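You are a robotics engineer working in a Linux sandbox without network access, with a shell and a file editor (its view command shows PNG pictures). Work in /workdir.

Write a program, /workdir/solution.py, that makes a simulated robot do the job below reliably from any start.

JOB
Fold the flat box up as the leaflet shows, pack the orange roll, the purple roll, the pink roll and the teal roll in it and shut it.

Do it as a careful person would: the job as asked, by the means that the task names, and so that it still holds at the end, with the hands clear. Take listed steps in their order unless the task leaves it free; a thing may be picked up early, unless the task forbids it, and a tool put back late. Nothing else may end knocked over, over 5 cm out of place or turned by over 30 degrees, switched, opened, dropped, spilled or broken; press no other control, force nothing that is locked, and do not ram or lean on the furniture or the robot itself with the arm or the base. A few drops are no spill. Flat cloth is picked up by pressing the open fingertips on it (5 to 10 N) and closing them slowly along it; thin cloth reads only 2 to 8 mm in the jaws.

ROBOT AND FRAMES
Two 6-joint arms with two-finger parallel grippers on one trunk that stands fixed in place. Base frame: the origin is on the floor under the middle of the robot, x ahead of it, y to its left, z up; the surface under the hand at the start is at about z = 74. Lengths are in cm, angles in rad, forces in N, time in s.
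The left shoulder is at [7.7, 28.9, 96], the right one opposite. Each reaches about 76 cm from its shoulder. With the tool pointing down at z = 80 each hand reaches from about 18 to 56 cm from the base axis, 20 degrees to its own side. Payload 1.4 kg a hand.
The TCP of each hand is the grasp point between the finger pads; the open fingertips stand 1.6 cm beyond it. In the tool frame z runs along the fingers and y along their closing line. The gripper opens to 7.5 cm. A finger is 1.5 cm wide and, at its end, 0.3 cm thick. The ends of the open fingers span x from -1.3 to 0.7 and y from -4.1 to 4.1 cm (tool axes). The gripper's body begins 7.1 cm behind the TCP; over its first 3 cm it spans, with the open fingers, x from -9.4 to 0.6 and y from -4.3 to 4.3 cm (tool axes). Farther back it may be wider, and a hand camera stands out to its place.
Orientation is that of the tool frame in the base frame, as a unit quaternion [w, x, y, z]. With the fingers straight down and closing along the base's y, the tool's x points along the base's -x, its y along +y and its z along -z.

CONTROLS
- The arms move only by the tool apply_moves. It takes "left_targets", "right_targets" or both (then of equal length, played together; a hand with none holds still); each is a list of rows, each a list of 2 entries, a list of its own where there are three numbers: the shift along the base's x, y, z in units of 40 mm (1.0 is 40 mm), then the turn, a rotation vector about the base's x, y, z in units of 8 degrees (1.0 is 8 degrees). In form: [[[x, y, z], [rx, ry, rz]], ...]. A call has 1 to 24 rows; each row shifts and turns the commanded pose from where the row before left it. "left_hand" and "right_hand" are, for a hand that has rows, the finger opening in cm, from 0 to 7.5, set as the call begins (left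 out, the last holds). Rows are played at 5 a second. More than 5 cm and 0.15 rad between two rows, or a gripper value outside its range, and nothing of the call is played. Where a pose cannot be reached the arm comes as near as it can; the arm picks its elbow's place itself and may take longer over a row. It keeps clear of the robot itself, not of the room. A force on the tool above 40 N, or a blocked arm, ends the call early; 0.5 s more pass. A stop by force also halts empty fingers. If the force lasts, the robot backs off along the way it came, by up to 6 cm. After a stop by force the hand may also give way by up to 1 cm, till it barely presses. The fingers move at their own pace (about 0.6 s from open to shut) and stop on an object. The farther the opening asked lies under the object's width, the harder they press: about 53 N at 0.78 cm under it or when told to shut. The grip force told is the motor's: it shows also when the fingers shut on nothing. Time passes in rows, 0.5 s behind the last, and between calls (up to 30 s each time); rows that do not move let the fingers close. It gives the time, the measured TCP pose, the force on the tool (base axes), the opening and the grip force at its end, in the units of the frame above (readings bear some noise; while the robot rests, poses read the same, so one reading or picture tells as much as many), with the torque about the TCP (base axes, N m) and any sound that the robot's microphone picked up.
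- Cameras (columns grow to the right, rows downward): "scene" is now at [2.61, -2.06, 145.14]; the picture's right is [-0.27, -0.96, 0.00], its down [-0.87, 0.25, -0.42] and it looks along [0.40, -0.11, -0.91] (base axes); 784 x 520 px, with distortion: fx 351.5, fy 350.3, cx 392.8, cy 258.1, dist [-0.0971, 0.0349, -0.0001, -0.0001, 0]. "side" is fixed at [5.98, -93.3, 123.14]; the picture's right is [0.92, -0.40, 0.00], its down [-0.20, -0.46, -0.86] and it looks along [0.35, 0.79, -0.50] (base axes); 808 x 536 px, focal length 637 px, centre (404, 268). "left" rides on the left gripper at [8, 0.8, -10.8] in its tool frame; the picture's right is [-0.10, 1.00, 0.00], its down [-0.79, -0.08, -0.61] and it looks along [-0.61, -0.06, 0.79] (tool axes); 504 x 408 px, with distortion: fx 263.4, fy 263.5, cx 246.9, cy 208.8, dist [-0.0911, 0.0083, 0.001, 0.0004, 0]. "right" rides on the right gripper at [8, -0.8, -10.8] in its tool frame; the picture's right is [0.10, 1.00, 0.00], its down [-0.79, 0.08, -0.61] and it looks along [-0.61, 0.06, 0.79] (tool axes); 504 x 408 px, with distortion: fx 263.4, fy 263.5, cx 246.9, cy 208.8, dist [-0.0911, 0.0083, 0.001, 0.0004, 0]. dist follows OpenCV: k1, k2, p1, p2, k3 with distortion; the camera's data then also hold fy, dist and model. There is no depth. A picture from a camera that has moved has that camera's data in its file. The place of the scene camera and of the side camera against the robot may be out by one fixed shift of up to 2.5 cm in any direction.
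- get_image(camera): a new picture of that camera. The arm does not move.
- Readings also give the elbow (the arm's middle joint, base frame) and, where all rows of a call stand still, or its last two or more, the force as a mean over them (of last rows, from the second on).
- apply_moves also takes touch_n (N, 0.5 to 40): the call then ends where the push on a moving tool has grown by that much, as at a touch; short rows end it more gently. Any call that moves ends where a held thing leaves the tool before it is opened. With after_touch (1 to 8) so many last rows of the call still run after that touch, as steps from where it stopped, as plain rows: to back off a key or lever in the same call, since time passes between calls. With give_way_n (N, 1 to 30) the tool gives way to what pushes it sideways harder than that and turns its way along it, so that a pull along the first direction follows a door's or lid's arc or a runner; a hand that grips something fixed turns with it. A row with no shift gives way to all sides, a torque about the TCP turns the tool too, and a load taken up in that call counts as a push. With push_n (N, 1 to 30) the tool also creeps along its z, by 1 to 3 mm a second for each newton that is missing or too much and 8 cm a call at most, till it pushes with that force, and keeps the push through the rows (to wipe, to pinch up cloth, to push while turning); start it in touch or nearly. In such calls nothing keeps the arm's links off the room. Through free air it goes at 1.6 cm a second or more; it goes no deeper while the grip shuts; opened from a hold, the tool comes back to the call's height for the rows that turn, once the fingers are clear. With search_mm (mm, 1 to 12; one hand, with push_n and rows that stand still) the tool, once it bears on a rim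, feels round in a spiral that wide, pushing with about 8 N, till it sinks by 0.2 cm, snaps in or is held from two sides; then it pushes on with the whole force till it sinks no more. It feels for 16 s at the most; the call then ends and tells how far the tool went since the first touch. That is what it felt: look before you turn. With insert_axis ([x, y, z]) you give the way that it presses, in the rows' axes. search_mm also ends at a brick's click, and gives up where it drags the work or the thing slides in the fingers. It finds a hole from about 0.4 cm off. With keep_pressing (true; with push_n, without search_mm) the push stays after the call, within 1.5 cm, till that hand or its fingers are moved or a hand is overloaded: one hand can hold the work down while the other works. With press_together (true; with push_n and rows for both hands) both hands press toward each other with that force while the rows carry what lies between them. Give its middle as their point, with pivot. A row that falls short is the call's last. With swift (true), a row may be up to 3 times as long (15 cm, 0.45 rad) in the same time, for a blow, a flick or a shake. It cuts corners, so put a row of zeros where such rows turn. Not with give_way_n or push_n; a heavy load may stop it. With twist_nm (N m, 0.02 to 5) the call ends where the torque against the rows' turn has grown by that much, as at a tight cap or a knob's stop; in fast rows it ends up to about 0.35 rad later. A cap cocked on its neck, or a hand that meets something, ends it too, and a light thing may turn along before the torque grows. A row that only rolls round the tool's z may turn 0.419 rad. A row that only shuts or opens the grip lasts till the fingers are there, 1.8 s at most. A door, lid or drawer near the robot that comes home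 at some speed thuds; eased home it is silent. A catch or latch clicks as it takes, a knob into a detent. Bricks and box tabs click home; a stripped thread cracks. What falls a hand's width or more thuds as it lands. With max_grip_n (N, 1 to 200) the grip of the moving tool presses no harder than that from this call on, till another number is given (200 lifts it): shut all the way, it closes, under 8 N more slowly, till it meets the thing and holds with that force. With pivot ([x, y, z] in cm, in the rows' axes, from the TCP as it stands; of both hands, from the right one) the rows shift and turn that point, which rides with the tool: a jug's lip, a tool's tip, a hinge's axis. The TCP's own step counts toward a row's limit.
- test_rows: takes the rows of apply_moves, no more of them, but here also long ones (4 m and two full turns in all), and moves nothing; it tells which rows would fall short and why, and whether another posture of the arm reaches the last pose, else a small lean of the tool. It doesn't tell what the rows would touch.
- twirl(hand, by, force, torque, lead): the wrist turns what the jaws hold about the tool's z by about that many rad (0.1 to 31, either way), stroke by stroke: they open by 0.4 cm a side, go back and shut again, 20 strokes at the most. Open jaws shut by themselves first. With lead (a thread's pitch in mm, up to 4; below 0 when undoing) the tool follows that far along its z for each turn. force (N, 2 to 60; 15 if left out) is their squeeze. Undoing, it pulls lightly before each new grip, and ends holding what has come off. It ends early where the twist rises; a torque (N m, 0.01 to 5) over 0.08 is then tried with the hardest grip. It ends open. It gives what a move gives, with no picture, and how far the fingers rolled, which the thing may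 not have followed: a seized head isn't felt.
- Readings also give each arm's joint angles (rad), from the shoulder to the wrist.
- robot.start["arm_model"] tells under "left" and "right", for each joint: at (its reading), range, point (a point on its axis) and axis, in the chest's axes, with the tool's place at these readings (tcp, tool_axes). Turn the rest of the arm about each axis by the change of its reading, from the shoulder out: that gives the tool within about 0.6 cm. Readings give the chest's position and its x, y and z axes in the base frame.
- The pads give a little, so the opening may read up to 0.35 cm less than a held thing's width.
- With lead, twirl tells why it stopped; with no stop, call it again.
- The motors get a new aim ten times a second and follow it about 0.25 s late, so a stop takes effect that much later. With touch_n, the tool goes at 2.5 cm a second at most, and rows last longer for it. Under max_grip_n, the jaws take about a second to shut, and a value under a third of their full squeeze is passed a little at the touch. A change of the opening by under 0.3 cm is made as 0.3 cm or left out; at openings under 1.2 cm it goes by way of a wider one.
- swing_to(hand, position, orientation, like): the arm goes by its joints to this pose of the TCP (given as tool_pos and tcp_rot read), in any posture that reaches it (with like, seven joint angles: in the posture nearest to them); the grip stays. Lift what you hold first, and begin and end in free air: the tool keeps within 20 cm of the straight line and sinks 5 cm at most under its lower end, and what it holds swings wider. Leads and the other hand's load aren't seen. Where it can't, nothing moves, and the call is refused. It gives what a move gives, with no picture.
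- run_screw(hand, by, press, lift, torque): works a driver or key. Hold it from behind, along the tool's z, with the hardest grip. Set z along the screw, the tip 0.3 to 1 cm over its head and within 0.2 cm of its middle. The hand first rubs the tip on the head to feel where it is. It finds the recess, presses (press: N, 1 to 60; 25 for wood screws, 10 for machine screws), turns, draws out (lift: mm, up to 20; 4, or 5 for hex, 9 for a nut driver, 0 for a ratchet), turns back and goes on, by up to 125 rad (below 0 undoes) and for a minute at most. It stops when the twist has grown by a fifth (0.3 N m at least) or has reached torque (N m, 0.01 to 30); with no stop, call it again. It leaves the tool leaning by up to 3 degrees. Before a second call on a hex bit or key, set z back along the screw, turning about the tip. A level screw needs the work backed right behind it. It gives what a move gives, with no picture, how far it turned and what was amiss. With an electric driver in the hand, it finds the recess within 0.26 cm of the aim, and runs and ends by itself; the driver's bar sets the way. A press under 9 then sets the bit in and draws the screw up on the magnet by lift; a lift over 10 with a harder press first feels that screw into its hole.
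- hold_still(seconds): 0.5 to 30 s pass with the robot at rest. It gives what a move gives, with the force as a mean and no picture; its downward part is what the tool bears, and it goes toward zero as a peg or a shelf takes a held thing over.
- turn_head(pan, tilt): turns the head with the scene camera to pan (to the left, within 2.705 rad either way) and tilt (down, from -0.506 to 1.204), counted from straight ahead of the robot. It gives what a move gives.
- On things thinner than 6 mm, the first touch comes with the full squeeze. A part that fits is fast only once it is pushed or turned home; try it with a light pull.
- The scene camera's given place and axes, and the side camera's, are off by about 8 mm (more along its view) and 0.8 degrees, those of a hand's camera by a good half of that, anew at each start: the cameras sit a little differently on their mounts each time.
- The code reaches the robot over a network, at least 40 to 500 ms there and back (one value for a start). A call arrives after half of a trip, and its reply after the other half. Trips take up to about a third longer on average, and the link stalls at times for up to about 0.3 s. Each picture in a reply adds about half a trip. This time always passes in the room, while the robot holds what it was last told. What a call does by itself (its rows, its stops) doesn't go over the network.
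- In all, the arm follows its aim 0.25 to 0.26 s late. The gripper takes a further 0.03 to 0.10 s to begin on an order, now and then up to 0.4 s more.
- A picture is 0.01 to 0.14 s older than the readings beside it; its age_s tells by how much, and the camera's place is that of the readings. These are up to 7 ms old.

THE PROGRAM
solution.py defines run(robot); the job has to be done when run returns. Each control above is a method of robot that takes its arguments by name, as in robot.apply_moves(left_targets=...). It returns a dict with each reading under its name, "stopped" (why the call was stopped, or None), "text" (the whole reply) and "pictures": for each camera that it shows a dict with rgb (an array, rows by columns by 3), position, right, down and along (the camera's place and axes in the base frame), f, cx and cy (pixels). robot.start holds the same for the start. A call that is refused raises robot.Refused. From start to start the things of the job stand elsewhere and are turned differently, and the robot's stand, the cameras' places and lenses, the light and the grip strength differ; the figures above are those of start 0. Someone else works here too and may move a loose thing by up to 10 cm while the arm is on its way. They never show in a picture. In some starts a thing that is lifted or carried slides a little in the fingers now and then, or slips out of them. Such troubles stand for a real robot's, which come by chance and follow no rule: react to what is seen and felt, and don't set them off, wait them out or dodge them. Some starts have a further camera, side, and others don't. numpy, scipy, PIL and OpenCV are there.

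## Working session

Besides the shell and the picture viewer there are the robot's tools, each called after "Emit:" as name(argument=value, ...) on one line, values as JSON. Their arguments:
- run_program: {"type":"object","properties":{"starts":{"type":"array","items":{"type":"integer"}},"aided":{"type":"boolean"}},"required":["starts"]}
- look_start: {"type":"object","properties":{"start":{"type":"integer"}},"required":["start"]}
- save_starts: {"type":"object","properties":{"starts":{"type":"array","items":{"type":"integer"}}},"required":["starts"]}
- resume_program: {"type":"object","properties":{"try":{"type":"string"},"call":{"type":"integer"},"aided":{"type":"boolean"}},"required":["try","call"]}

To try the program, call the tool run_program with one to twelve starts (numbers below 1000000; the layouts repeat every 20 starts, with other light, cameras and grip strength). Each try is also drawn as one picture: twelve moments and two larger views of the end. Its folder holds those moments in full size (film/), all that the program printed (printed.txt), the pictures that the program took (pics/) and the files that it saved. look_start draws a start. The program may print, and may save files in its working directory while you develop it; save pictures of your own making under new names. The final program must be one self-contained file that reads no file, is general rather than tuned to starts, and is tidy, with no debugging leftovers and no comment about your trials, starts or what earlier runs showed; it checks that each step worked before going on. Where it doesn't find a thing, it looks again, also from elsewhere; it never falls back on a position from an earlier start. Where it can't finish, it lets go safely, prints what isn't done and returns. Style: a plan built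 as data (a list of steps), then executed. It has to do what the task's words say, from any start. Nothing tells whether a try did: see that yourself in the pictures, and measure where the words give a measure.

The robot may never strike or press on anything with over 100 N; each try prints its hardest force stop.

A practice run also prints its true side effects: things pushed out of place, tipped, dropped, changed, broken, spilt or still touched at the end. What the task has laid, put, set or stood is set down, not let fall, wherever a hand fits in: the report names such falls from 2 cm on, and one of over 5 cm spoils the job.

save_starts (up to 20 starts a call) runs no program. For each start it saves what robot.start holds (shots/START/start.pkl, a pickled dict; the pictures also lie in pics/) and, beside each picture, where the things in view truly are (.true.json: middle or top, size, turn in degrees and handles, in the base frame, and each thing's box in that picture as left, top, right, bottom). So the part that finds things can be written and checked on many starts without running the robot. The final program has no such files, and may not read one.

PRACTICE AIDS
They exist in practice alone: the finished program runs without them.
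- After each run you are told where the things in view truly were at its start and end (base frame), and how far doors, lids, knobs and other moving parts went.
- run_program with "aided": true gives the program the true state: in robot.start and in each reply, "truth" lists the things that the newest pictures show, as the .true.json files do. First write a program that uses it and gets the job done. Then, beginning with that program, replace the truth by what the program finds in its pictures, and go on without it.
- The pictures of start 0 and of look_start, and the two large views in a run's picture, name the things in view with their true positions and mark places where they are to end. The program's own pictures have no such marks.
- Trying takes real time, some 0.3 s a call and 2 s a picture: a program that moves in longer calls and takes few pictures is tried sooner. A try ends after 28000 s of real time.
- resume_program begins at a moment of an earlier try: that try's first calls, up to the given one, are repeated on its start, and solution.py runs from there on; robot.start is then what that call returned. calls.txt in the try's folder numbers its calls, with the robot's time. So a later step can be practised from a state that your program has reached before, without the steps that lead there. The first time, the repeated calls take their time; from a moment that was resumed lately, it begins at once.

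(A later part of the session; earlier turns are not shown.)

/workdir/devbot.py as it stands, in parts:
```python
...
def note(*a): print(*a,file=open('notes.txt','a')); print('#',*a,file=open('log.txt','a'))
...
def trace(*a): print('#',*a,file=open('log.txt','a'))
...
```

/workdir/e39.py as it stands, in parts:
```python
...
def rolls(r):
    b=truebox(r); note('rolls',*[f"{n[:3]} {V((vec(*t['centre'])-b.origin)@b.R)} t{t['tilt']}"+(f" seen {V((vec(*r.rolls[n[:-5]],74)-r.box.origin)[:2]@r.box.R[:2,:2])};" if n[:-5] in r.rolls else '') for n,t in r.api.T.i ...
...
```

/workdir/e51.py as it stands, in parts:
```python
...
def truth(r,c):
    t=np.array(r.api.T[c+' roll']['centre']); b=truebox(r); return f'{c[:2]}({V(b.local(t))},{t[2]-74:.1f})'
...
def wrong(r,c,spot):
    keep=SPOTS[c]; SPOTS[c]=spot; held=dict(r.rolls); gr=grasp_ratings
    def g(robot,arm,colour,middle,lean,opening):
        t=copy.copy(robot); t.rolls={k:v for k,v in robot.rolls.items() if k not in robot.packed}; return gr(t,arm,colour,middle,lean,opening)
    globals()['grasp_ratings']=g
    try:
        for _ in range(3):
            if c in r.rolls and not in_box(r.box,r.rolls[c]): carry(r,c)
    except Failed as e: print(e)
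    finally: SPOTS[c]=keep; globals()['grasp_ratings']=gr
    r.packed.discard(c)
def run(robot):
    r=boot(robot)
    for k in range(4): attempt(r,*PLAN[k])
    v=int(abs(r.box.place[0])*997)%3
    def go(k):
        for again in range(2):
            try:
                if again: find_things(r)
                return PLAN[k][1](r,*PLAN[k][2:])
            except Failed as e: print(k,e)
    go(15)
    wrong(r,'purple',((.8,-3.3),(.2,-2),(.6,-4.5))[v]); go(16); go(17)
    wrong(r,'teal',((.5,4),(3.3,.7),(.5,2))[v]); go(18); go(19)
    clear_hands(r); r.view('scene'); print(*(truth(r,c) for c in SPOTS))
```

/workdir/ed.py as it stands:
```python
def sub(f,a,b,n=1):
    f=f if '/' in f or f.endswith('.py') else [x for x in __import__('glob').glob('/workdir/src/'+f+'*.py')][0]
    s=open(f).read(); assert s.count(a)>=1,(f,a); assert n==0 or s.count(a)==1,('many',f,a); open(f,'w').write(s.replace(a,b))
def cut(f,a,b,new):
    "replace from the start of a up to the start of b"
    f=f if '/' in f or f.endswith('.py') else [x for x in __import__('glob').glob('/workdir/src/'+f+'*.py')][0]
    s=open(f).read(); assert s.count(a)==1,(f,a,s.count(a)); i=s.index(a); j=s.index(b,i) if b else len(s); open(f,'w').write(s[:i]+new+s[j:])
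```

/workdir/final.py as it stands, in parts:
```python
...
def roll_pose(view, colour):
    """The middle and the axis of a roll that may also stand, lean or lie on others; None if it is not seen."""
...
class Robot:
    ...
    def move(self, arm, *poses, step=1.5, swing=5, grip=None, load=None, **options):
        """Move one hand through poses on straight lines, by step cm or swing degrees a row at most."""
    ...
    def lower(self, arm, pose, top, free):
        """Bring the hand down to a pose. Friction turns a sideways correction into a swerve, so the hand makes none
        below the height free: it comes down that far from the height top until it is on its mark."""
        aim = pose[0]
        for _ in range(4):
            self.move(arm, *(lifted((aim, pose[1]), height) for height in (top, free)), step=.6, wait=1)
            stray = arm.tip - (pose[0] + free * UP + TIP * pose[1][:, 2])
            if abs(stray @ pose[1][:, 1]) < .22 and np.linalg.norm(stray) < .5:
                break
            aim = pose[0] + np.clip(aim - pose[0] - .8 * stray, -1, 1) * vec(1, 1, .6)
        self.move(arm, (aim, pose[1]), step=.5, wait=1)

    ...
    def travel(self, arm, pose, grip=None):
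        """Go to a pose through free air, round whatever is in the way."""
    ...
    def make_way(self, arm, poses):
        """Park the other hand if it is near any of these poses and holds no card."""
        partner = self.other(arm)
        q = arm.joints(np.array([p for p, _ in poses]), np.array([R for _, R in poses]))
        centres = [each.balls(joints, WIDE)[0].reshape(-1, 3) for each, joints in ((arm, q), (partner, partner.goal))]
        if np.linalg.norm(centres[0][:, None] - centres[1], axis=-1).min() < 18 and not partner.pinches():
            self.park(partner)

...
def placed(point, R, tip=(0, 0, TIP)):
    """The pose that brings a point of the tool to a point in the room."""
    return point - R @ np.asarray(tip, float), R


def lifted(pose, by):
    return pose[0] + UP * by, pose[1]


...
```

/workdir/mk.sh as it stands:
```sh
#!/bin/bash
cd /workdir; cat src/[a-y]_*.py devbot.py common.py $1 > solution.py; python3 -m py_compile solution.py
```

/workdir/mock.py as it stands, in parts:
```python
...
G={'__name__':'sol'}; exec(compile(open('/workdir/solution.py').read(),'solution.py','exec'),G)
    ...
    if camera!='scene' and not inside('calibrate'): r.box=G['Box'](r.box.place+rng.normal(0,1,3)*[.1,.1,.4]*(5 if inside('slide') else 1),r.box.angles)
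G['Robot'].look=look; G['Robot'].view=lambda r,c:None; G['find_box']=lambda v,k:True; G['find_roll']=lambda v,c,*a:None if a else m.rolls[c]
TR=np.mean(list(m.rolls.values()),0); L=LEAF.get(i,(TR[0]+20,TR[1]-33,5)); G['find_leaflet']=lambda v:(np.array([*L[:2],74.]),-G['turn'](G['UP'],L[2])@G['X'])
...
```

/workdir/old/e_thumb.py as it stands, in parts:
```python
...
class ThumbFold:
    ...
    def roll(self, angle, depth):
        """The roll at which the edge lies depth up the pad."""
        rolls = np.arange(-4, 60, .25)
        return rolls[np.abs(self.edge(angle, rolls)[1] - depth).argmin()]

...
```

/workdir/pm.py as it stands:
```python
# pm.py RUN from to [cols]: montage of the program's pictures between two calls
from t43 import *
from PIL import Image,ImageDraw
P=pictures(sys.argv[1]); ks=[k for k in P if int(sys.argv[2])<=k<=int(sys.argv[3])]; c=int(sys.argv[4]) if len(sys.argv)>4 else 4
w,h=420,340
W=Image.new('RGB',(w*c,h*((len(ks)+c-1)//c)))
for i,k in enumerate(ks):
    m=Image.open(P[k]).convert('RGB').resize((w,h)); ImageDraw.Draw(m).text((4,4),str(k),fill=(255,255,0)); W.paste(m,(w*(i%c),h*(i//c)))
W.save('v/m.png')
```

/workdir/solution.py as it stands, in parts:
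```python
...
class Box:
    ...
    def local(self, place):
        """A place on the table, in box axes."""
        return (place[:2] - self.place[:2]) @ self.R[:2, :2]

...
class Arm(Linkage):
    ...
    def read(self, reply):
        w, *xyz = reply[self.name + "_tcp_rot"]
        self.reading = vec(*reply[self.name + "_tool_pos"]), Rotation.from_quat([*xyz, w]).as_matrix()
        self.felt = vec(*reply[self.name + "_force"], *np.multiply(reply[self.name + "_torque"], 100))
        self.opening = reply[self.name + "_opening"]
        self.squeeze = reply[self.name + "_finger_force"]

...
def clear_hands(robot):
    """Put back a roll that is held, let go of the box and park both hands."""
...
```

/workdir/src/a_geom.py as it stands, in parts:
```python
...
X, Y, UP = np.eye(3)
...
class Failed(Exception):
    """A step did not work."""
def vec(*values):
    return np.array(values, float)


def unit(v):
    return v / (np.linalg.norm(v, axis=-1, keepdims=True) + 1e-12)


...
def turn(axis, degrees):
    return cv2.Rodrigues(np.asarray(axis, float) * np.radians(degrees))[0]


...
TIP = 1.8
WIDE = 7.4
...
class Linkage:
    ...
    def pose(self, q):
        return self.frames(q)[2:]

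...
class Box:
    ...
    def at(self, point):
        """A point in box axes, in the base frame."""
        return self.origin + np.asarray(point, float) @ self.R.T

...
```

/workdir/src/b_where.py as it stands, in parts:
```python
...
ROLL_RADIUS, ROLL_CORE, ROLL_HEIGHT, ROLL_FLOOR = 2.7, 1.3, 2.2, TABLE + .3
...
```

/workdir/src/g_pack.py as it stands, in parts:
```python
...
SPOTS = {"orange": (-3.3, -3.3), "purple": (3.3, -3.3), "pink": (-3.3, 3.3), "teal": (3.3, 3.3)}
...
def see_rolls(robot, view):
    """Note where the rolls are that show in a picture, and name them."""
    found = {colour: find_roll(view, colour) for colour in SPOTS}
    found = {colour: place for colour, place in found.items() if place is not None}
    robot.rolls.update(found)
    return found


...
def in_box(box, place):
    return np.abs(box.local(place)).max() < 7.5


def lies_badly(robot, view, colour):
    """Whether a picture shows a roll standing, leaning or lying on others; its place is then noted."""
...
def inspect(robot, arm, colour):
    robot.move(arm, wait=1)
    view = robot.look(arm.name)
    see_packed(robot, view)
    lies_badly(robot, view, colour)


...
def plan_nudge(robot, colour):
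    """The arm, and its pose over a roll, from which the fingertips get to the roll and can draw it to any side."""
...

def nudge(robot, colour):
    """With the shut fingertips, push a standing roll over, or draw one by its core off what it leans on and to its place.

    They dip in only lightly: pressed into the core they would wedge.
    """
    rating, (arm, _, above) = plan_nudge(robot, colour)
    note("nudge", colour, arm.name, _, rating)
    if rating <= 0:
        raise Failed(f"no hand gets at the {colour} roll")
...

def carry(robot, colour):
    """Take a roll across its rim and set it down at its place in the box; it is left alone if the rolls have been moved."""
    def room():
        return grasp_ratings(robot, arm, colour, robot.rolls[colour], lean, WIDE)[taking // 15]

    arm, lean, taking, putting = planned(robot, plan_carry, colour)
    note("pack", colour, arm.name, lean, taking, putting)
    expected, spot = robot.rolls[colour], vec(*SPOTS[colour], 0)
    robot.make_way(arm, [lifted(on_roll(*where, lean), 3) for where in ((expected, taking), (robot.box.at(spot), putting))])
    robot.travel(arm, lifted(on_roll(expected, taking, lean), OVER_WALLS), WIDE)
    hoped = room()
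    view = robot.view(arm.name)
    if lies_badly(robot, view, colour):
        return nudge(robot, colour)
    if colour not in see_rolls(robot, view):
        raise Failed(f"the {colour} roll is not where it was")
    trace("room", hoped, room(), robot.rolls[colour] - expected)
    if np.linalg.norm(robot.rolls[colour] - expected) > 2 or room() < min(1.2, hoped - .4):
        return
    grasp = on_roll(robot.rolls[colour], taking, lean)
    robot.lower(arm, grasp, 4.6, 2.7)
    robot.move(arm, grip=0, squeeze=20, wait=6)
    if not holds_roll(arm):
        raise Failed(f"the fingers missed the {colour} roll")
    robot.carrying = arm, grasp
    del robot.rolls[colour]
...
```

View /workdir/v/m.png

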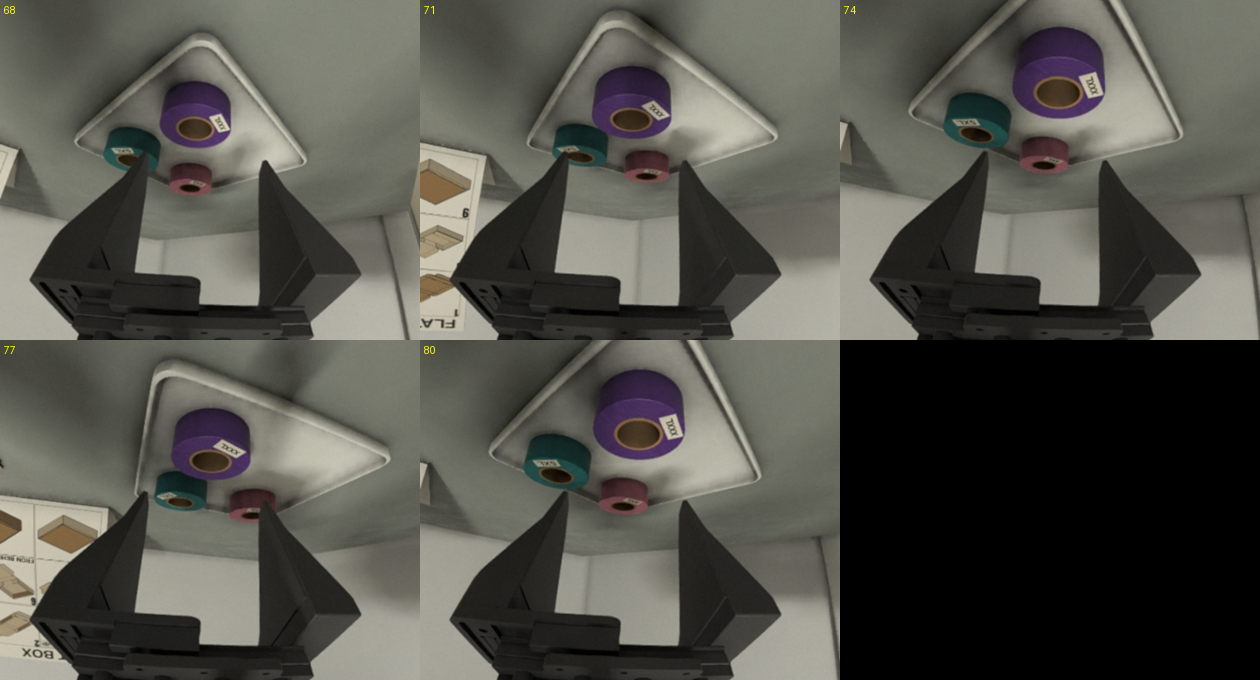

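```bash
cd /workdir && for d in runs/116_start* runs/11[0-5]_start*; do if grep -q "^pack" $d/notes.txt 2>/dev/null; then echo -n "$(basename $d): "; grep "^pack" $d/notes.txt | awk '{printf "%s%s%s ", substr($2,1,2), toupper(substr($3,1,1)), $4}'; echo; fi; done | cut -c1-150; for d in runs/116_start*; do grep "^# room [0-9-]" $d/log.txt | python3 -c "
import sys,re
o=[]
for l in sys.stdin:
    v=[float(x) for x in re.findall(r'-?\d+\.?\d*(?:e-?\d+)?',l)]
    o.append('%.1f/%.1f d%.1f'%(v[0],v[1],(v[2]**2+v[3]**2)**.5))
print(' | '.join(o))"; done
```

```text
116_start80: orR0 puR0 piL-28 teR-21 
116_start84: orL-21 puR-7 piL-28 teR-21 
116_start86: orR0 puR-7 piL-28 piR14 teR-7 teR-28 teR-28 teR-28 teR-28 teR-28 teR-28 teR-28 teR-28 
116_start87: orL-21 puR0 piL-28 teR-21 
116_start89: orL-21 puL-35 piL-28 teL-21 
116_start90: orL14 puR-7 piL-28 teL-14 teR-28 teL0 teR-21 
116_start91: orR0 puR0 piL-28 teR-21 
116_start92: orR7 puR-7 piL-28 teR-21 teR-21 
116_start93: orR0 puR0 piL-28 teR-14 
116_start94: orR0 puR-7 piL-28 teR-21 
116_start98: orL-21 puR-21 piL-28 teR-28 teR-35 
116_start99: orR7 puR-7 piL-28 piL-28 teR-21 teR-21 
110_start0: orR7 puR0 piL-28 teR-7 
110_start1: orL-28 puR-7 piL-28 teR-21 
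110_start16: orR0 puR-7 piL-28 teR-21 teR-21 
110_start5: orL-21 puR-7 piL-28 teR-21 teR-21 
110_start6: orR0 orR-7 puR0 piL-28 teR-21 
110_start9: orL-21 puL-28 piL-28 teL-21 
112_start22: orL-21 puR-7 piL-28 teR-21 
112_start23: orL-21 puL-35 piL-28 teL-21 
112_start24: orL-21 puR-7 piL-28 teR-14 
112_start27: orL-21 puR7 piL-28 teR-7 
112_start28: orR0 puR0 piL-28 teR-21 
112_start30: orL-21 puR-7 piL-28 teR-21 
112_start31: orR0 puR-7 puR-14 piL-28 teR-21 
112_start32: orR7 puR0 piL-28 teR-14 
112_start33: orR0 puR0 piL-28 teR-14 
112_start34: orR0 puR-7 piL-28 teR-21 
112_start35: orR0 puR0 piR7 teL-14 
112_start39: orR7 puR-7 piL-28 teR-7 
113_start40: orR7 puR0 piL-28 teL-14 
113_start41: orL-28 puR-7 piL-28 teR-21 teR-21 
113_start43: orL-21 puL-35 piL-28 teL-21 
113_start45: orL-21 puR-7 piL-28 teR-21 
113_start46: orR0 puR-7 piL-28 teR-21 
113_start48: orR0 puR0 piR-21 teR-21 
113_start49: orL-21 puL-35 puL-28 piL-28 teL-35 
113_start52: orR7 puR-7 piL-28 teR-14 teR-21 
113_start55: orR0 orR-7 puR-7 piR14 teR-21 
113_start56: orR0 puR-7 piL-28 teR-21 
113_start57: orL-28 puR0 piL-28 teR-21 
113_start58: orL-21 puL-28 piL-28 teR-28 
114_start61: orR-21 puR0 piL-28 teR-21 
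114_start62: orL-28 puR-7 piL-28 teR-21 
114_start63: orL-35 orL-35 puR-35 piL-28 teL-28 
114_start68: orR0 puR0 piL-28 teR-21 
114_start72: orR7 puR-7 
114_start74: orR0 puR-7 piL-28 teR-21 
114_start75: orR0 puR-7 piR14 teR-7 
114_start76: orR0 puR0 puR0 piL-28 teR-21 
114_start77: orL-28 puR-7 piL-28 teR-21 
1.8/1.8 d0.5 | 1.8/1.8 d0.2 | 1.8/1.8 d0.7 | 1.8/1.8 d0.9
1.8/1.8 d0.6 | 1.8/1.8 d0.9 | 1.8/1.8 d1.5 | 1.8/1.8 d1.3
1.8/1.8 d0.8 | 1.8/1.8 d0.4 | 1.8/1.8 d2.0 | 1.8/1.5 d0.9 | 1.8/1.8 d0.3 | 1.8/-0.3 d1.7
1.8/1.8 d0.4 | 1.7/1.7 d0.1 | 1.8/1.8 d0.8 | 1.8/1.8 d0.5
1.8/1.8 d0.2 | 1.8/1.8 d0.2 | 1.8/1.8 d0.7 | 1.8/1.8 d0.1
1.8/1.8 d1.0 | 1.8/1.8 d1.2 | 1.8/1.8 d1.9 | 1.8/1.8 d0.6 | 1.1/-0.3 d3.7 | 0.2/-0.3 d1.8 | 1.1/-0.3 d0.6
1.8/1.8 d0.3 | 1.8/1.8 d0.2 | 1.8/1.8 d1.9 | 1.8/1.8 d0.7
1.8/1.8 d0.3 | 1.8/1.8 d1.1 | 1.8/1.8 d2.0 | 1.8/1.8 d0.7 | 1.8/1.8 d0.9
1.8/1.8 d0.3 | 1.8/1.8 d0.2 | 1.8/1.8 d0.6 | 1.8/1.6 d0.6
1.8/1.8 d0.2 | 1.8/1.8 d0.8 | 1.8/1.8 d1.2 | 1.8/1.8 d1.3
1.8/1.8 d0.8 | 1.8/1.8 d1.0 | 1.8/1.8 d1.5 | 1.8/0.3 d1.3 | 1.8/1.8 d0.2
1.8/1.8 d0.6 | 1.8/1.8 d0.5 | 1.8/1.8 d2.0 | 1.8/1.8 d0.5 | 1.8/1.0 d0.9 | 1.8/1.6 d1.0
```

```bash
cd /workdir && cat runs/119_start0/printed.txt; grep -n "nudge\|# way" runs/119_start0/log.txt | cut -c1-200
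```

```text
pu(1.2,-4.6,2.8) > pu(2.1,-3.6,2.6) 0 0.1
pu(2.1,-3.6,2.6) > pu(3.1,-3.1,8.2) 0 0.1
pu(3.1,-3.1,8.2) > pu(1.3,-4.1,7.9) 0 0.0
16 the purple roll is not where it was
16 the purple roll cannot be seen
17 the purple roll is not seen in the box
17 the purple roll cannot be seen
the teal roll is not where it was
18 the purple roll is not seen in the box
18 the purple roll cannot be seen
19 the purple roll is not seen in the box
19 the purple roll cannot be seen
or(-2.9,-3.2,1.4) pu(-12.2,-29.2,26.4) pi(16.6,34.6,1.5) te(15.9,26.0,1.5)
77:# nudge purple right -20 1.5
81:# way [ 32.59 -29.03  75.4 ] [ 0.41 -0.11  0.91] [ 1.82  1.58 -0.  ]
82:69 nudge:1948 R4 e0.3,0.1,0.2 r0,0,0 F0,0,-1 T3,-1,5 o0.0g4 | 
85:72 nudge:1951 R11 e-1.3,-1.1,0.9 r-3,3,1 F1,-1,8 T-12,5,-5 o0.0g4 | 
86:73 nudge:1952 R9 e0.3,-0.3,0.0 r-1,0,1 F0,-1,-1 T-5,0,0 o0.0g4 | 
87:74 nudge:1953 R4 e0.2,-0.2,0.1 r-1,0,1 F0,0,-2 T2,-4,-2 o7.4g0 | 
91:# nudge purple right -20 1.5
94:# way [ 33.14 -28.65  75.4 ] [0. 0. 1.] [ 1.24  1.32 -0.  ]
95:79 nudge:1948 R4 e0.0,-0.2,-0.2 r0,0,1 F2,0,0 T-6,4,1 o0.0g15 | 
98:82 nudge:1951 R10 e0.1,-0.2,0.3 r-1,0,0 F2,1,4 T-5,15,-10 o0.0g15 | 
99:83 nudge:1952 R9 e0.3,0.0,-0.2 r0,0,0 F0,0,-2 T-1,-6,-1 o0.0g15 | 
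100:84 nudge:1953 R4 e0.3,0.0,0.1 r0,0,0 F1,1,-3 T-4,-2,-2 o0.0g0 | 
104:# nudge purple right -20 1.5
```

```bash
cd /workdir && sed -n 91,135p runs/119_start0/log.txt | cut -c1-200; python3 pm.py 119_start0 76 100 3
```

```text
# nudge purple right -20 1.5
77 travel:968 R4 e0.0,-0.2,-0.2 r-1,0,1 F2,0,-1 T-5,4,1 o7.4g0 | 
# pose (np.float64(0.7227234927234928), (array([ 33.19, -28.48,  75.4 ]), array([0., 0., 1.])))
# way [ 33.14 -28.65  75.4 ] [0. 0. 1.] [ 1.24  1.32 -0.  ]
79 nudge:1948 R4 e0.0,-0.2,-0.2 r0,0,1 F2,0,0 T-6,4,1 o0.0g15 | 
80 lower:893 R6 e0.1,0.0,0.0 r0,0,0 F1,0,1 T1,2,-2 o0.0g16 | 
81 lower:898 R9 e0.4,0.0,0.6 r-1,-1,0 F0,1,8 T-1,4,-5 o0.0g15 | 
82 nudge:1951 R10 e0.1,-0.2,0.3 r-1,0,0 F2,1,4 T-5,15,-10 o0.0g15 | 
83 nudge:1952 R9 e0.3,0.0,-0.2 r0,0,0 F0,0,-2 T-1,-6,-1 o0.0g15 | 
84 nudge:1953 R4 e0.3,0.0,0.1 r0,0,0 F1,1,-3 T-4,-2,-2 o0.0g0 | 
85 inspect:1888 R2 e0.3,0.0,0.1 r0,0,0 F1,1,-2 T-3,-5,-2 o0.0g0 | 
# look right 186/198 -0.1,0.0,0.1 -0.2,0.2,0.2 [520]
# pose (0.64, None)
# nudge purple right -20 1.5
87 travel:968 R4 e0.1,0.1,-0.2 r0,0,0 F3,2,-1 T-3,1,-4 o0.0g0 | 
# pose (0.64, None)
89 travel:968 R24 e1.3,0.8,-1.0 r2,-1,-1 F0,1,-2 T-4,-1,-2 o0.0g0 | 
90 travel:968 R3 e0.0,0.2,-0.2 r0,0,0 F0,1,-2 T-7,0,-7 o0.1g0 | 
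91 travel:968 L3 e-0.2,0.2,0.0 r0,0,1 F1,0,2 T-4,3,-4 o7.5g0 | 
92 find_things:2416 | 
# look scene 407/436 0.4,0.0,0.0 0.0,0.0,-0.3 [1707, 1707]
# pose (0.64, None)
94 find_things:2416 | 
# look scene 409/440 0.4,-0.2,0.0 0.2,0.1,-0.1 [1664, 1664]
# pose (0.64, None)
96 find_things:2416 | 
# look scene 400/422 0.1,0.1,0.0 -0.2,-0.1,0.0 [1962, 1962]
# pose (0.64, None)
98 find_things:2416 | 
# look scene 437/440 0.1,-0.2,0.0 0.1,0.1,-0.1 [1992, 1991]
# pose (0.64, None)
100 travel:968 R3 e0.0,0.1,0.3 r0,0,0 F1,0,-1 T1,1,-7 o0.2g0 | 
101 travel:968 L3 e-0.3,0.2,-0.1 r0,0,1 F1,1,1 T-3,3,3 o7.5g0 | 
102 find_things:2416 | 
# look scene 407/436 -0.2,-0.1,0.0 0.0,0.0,0.2 [1709, 1709]
# pose (0.64, None)
104 find_things:2416 | 
# look scene 413/440 0.0,0.0,0.0 0.2,0.1,-0.1 [1676, 1676]
# pose (0.64, None)
106 find_things:2416 | 
# look scene 399/422 0.2,0.1,0.0 -0.2,-0.1,0.0 [1960, 1960]
# pose (0.64, None)
108 find_things:2416 | 
# look scene 439/440 0.0,-0.1,0.0 0.1,0.1,-0.1 [1994, 1994]
# pose (0.64, None)
```

View /workdir/v/m.png

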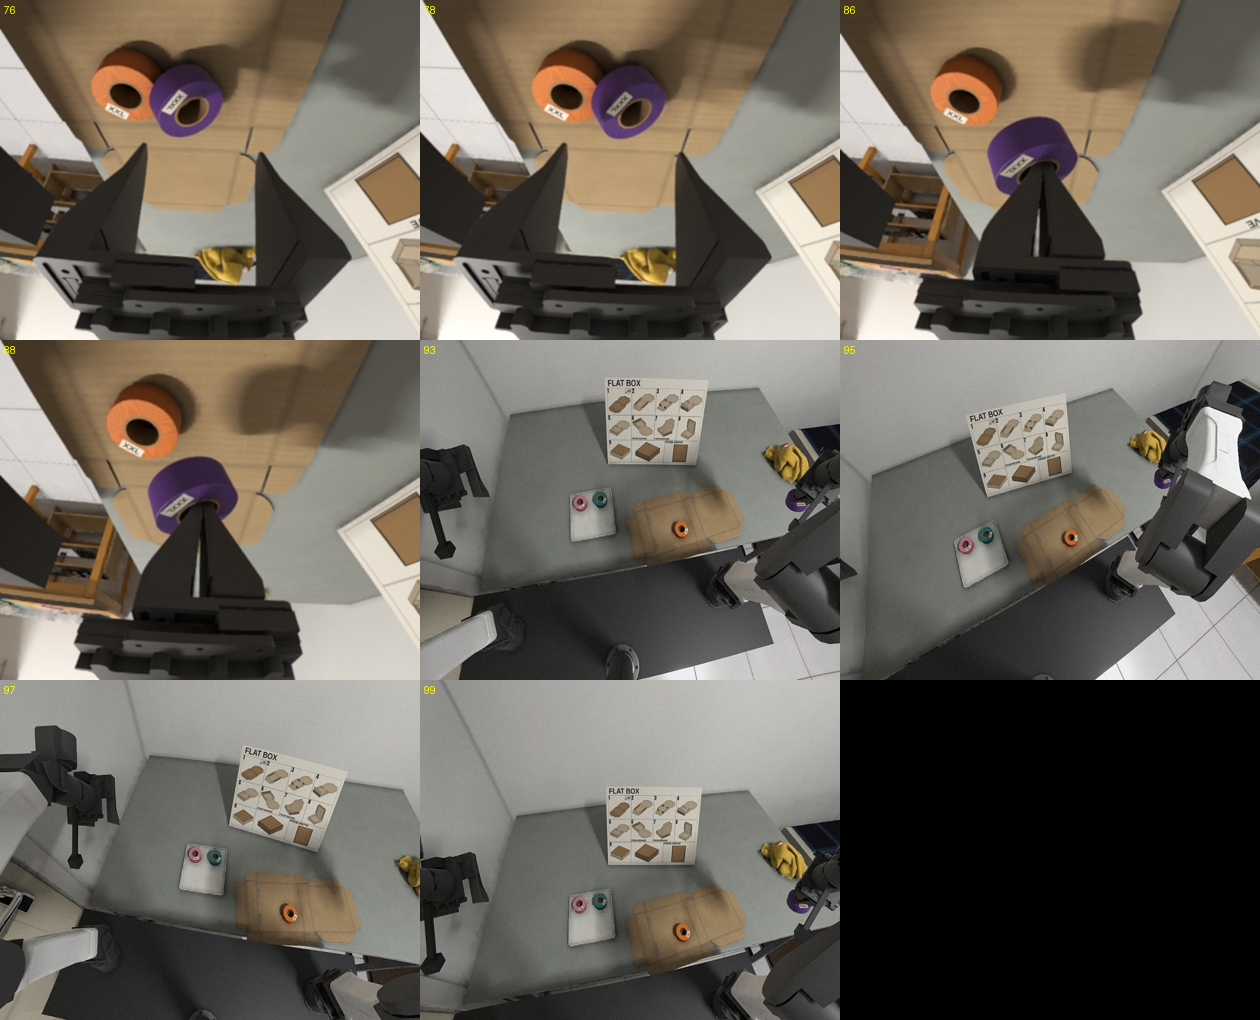

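```bash
cd /workdir && cp -r src old/src_ctx27 && python3 - <<'E'
from ed import *
cut('g_pack','def nudge(robot, colour):','def carry(robot, colour):','''def draw_out(robot, arm, pose):
    """Lift the shut fingertips off a roll. Where they cannot open, it is wedged on them and is levered off against the floor."""
    for _ in range(3):
        robot.move(arm, lifted(pose, 2.4), step=.6)
        robot.move(arm, grip=3.2, squeeze=200, wait=5)
        if arm.opening > 2.8:
            break
        tip, R = pose[0] + TIP * pose[1][:, 2], pose[1]
        rocked = [placed(tip, turn(R[:, 0], angle) @ R) for angle in (0, 20, -20, 0)]
        robot.move(arm, *rocked, step=.6, grip=0)
    robot.move(arm, lifted(pose, 5), step=1)
    robot.move(arm, grip=WIDE, wait=3)


def nudge(robot, colour):
    """With the shut fingertips, push a roll over or off what it leans on, or draw a flat one by its core to its place."""
    rating, (arm, _, above) = plan_nudge(robot, colour)
    note("nudge", colour, arm.name, _, rating)
    if rating <= 0:
        raise Failed(f"no hand gets at the {colour} roll")
    robot.make_way(arm, [above])
    robot.travel(arm, above, WIDE)
    view = robot.view(arm.name)
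    if lies_badly(robot, view, colour):
        middle, axis = roll_pose(view, colour)
    elif colour in see_rolls(robot, view):
        middle, axis = vec(*robot.rolls[colour], ROLL_FLOOR + ROLL_HEIGHT / 2), UP
    else:
        raise Failed(f"the {colour} roll is not where it was")
    inside, downhill = in_box(robot.box, middle), unit(axis * vec(1, 1, 0))
    way = ((robot.box.at((*SPOTS[colour], 0)) if inside else vec(*np.mean(robot.tray, 0), 0)) - middle) * vec(1, 1, 0)
    if axis[2] < .1:
        downhill *= np.sign(downhill @ way)
        start, way = middle - 2.6 * downhill + .6 * UP, 4.2 * downhill
    elif middle[2] > ROLL_FLOOR + .6 * ROLL_HEIGHT:
        downhill = unit(downhill + unit(way) * (inside or not downhill.any()))
        start, way = vec(*(middle - 4 * downhill)[:2], ROLL_FLOOR + ROLL_HEIGHT + .7), (2.6 + min(np.linalg.norm(way), 3)) * downhill
    else:
        start, way = middle + .2 * UP, way if inside else 3 * unit(way)
    trace("way", middle, axis, way)
    robot.move(arm, grip=0, wait=3)
    top = middle[2] + 5.4 - start[2]
    robot.lower(arm, placed(start, above[1]), top, top - 1.6)
    p, R = arm.pose(arm.goal)
    robot.move(arm, (p + way + .7 * unit(way), R), (p + way, R), step=.4, wait=1)
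    draw_out(robot, arm, (p + way, R))
    inspect(robot, arm, colour)


''')
sub('g_pack','def carry(robot, colour):','def carry(robot, colour, fussy):')
sub('g_pack','> 2 or room() < min(1.2, hoped - .4):','> (2 if fussy else 3.2) or room() < min(1.2 if fussy else .5, hoped - .4):')
sub('j_plan','''        for _ in range(4):
            if colour not in robot.packed and colour in robot.rolls:
                (nudge if in_box(robot.box, robot.rolls[colour]) else carry)(robot, colour)
''','''        for tries in range(4):
            if colour in robot.packed or colour not in robot.rolls:
                break
            if in_box(robot.box, robot.rolls[colour]):
                nudge(robot, colour)
            else:
                carry(robot, colour, fussy=tries < 2)
''')
E
cat ed.py; grep -n "def placed" -A6 src/a_geom.py; grep -n "def unit" -A3 src/a_geom.py; grep -n "def turn" -A3 src/a_geom.py; grep -n "def tool" -A8 src/a_geom.py; grep -n "def carry" src/*.py; sed -n '/^def draw_out/,/^def nudge/p' src/g_pack.py | head -20
```

```text
def sub(f,a,b,n=1):
    f=f if '/' in f or f.endswith('.py') else [x for x in __import__('glob').glob('/workdir/src/'+f+'*.py')][0]
    s=open(f).read(); assert s.count(a)>=1,(f,a); assert n==0 or s.count(a)==1,('many',f,a); open(f,'w').write(s.replace(a,b))
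def cut(f,a,b,new):
    "replace from the start of a up to the start of b"
    f=f if '/' in f or f.endswith('.py') else [x for x in __import__('glob').glob('/workdir/src/'+f+'*.py')][0]
    s=open(f).read(); assert s.count(a)==1,(f,a,s.count(a)); i=s.index(a); j=s.index(b,i) if b else len(s); open(f,'w').write(s[:i]+new+s[j:])
25:def unit(v):
26-    return v / (np.linalg.norm(v, axis=-1, keepdims=True) + 1e-12)
27-
28-
37:def turn(axis, degrees):
38-    return cv2.Rodrigues(np.asarray(axis, float) * np.radians(degrees))[0]
39-
40-
src/g_pack.py:156:def carry(robot, colour, fussy):
def draw_out(robot, arm, pose):
    """Lift the shut fingertips off a roll. Where they cannot open, it is wedged on them and is levered off against the floor."""
    for _ in range(3):
        robot.move(arm, lifted(pose, 2.4), step=.6)
        robot.move(arm, grip=3.2, squeeze=200, wait=5)
        if arm.opening > 2.8:
            break
        tip, R = pose[0] + TIP * pose[1][:, 2], pose[1]
        rocked = [placed(tip, turn(R[:, 0], angle) @ R) for angle in (0, 20, -20, 0)]
        robot.move(arm, *rocked, step=.6, grip=0)
    robot.move(arm, lifted(pose, 5), step=1)
    robot.move(arm, grip=WIDE, wait=3)


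def nudge(robot, colour):
```

```bash
cd /workdir && export OMP_NUM_THREADS=1 OPENBLAS_NUM_THREADS=1 && python3 - <<'E'
from ed import *
sub('g_pack','vec(*(middle - 4 * downhill)[:2], ROLL_FLOOR + ROLL_HEIGHT + .7), (2.6 + min(np.linalg.norm(way), 3)) * downhill','vec(*(middle - 4.4 * downhill)[:2], ROLL_FLOOR + ROLL_HEIGHT + .7), 5 * downhill')
sub('g_pack','''    trace("way", middle, axis, way)
''','''    if inside:
        start[:2] = robot.box.at((*np.clip(robot.box.local(start), -6.2, 6.2), 0))[:2]
    trace("way", middle, axis, way)
''')
s=open('e51.py').read()
s=s.replace("carry(r,c)","carry(r,c,False)")
s=s.replace("    clear_hands(r); r.view('scene'); print(","""    try:
        c='pink'; rating,(arm,_,above)=plan_nudge(r,c); r.make_way(arm,[above]); r.travel(arm,above,WIDE); see_rolls(r,r.view(arm.name))
        r.move(arm,grip=0,wait=3); pose=placed(vec(*r.rolls[c],ROLL_FLOOR-.3),above[1]); r.lower(arm,pose,6.8,5.2); f=arm.felt[2]
        pose=placed(vec(*r.rolls[c],ROLL_FLOOR+.9),above[1]); mv=r.move; ops=[]
        def move(a,*p,**k):
            o=mv(a,*p,**k)
            if k.get('grip')==3.2: ops.append(round(a.opening,1))
            return o
        r.move=move; draw_out(r,arm,pose); r.move=mv; r.view(arm.name); print('wedge F%.0f'%f,ops,truth(r,c))
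    except Failed as e: print(e)
    clear_hands(r); r.view('scene'); print(""")
open('e52.py','w').write(s)
sub('mock.py',"G['find_box']=lambda v,k:True;","G['find_box']=lambda v,k:True; G['roll_pose']=lambda *a:None;")
E
./mk.sh e52.py && python3 -m py_compile solution.py
```

```text
(no output)
```

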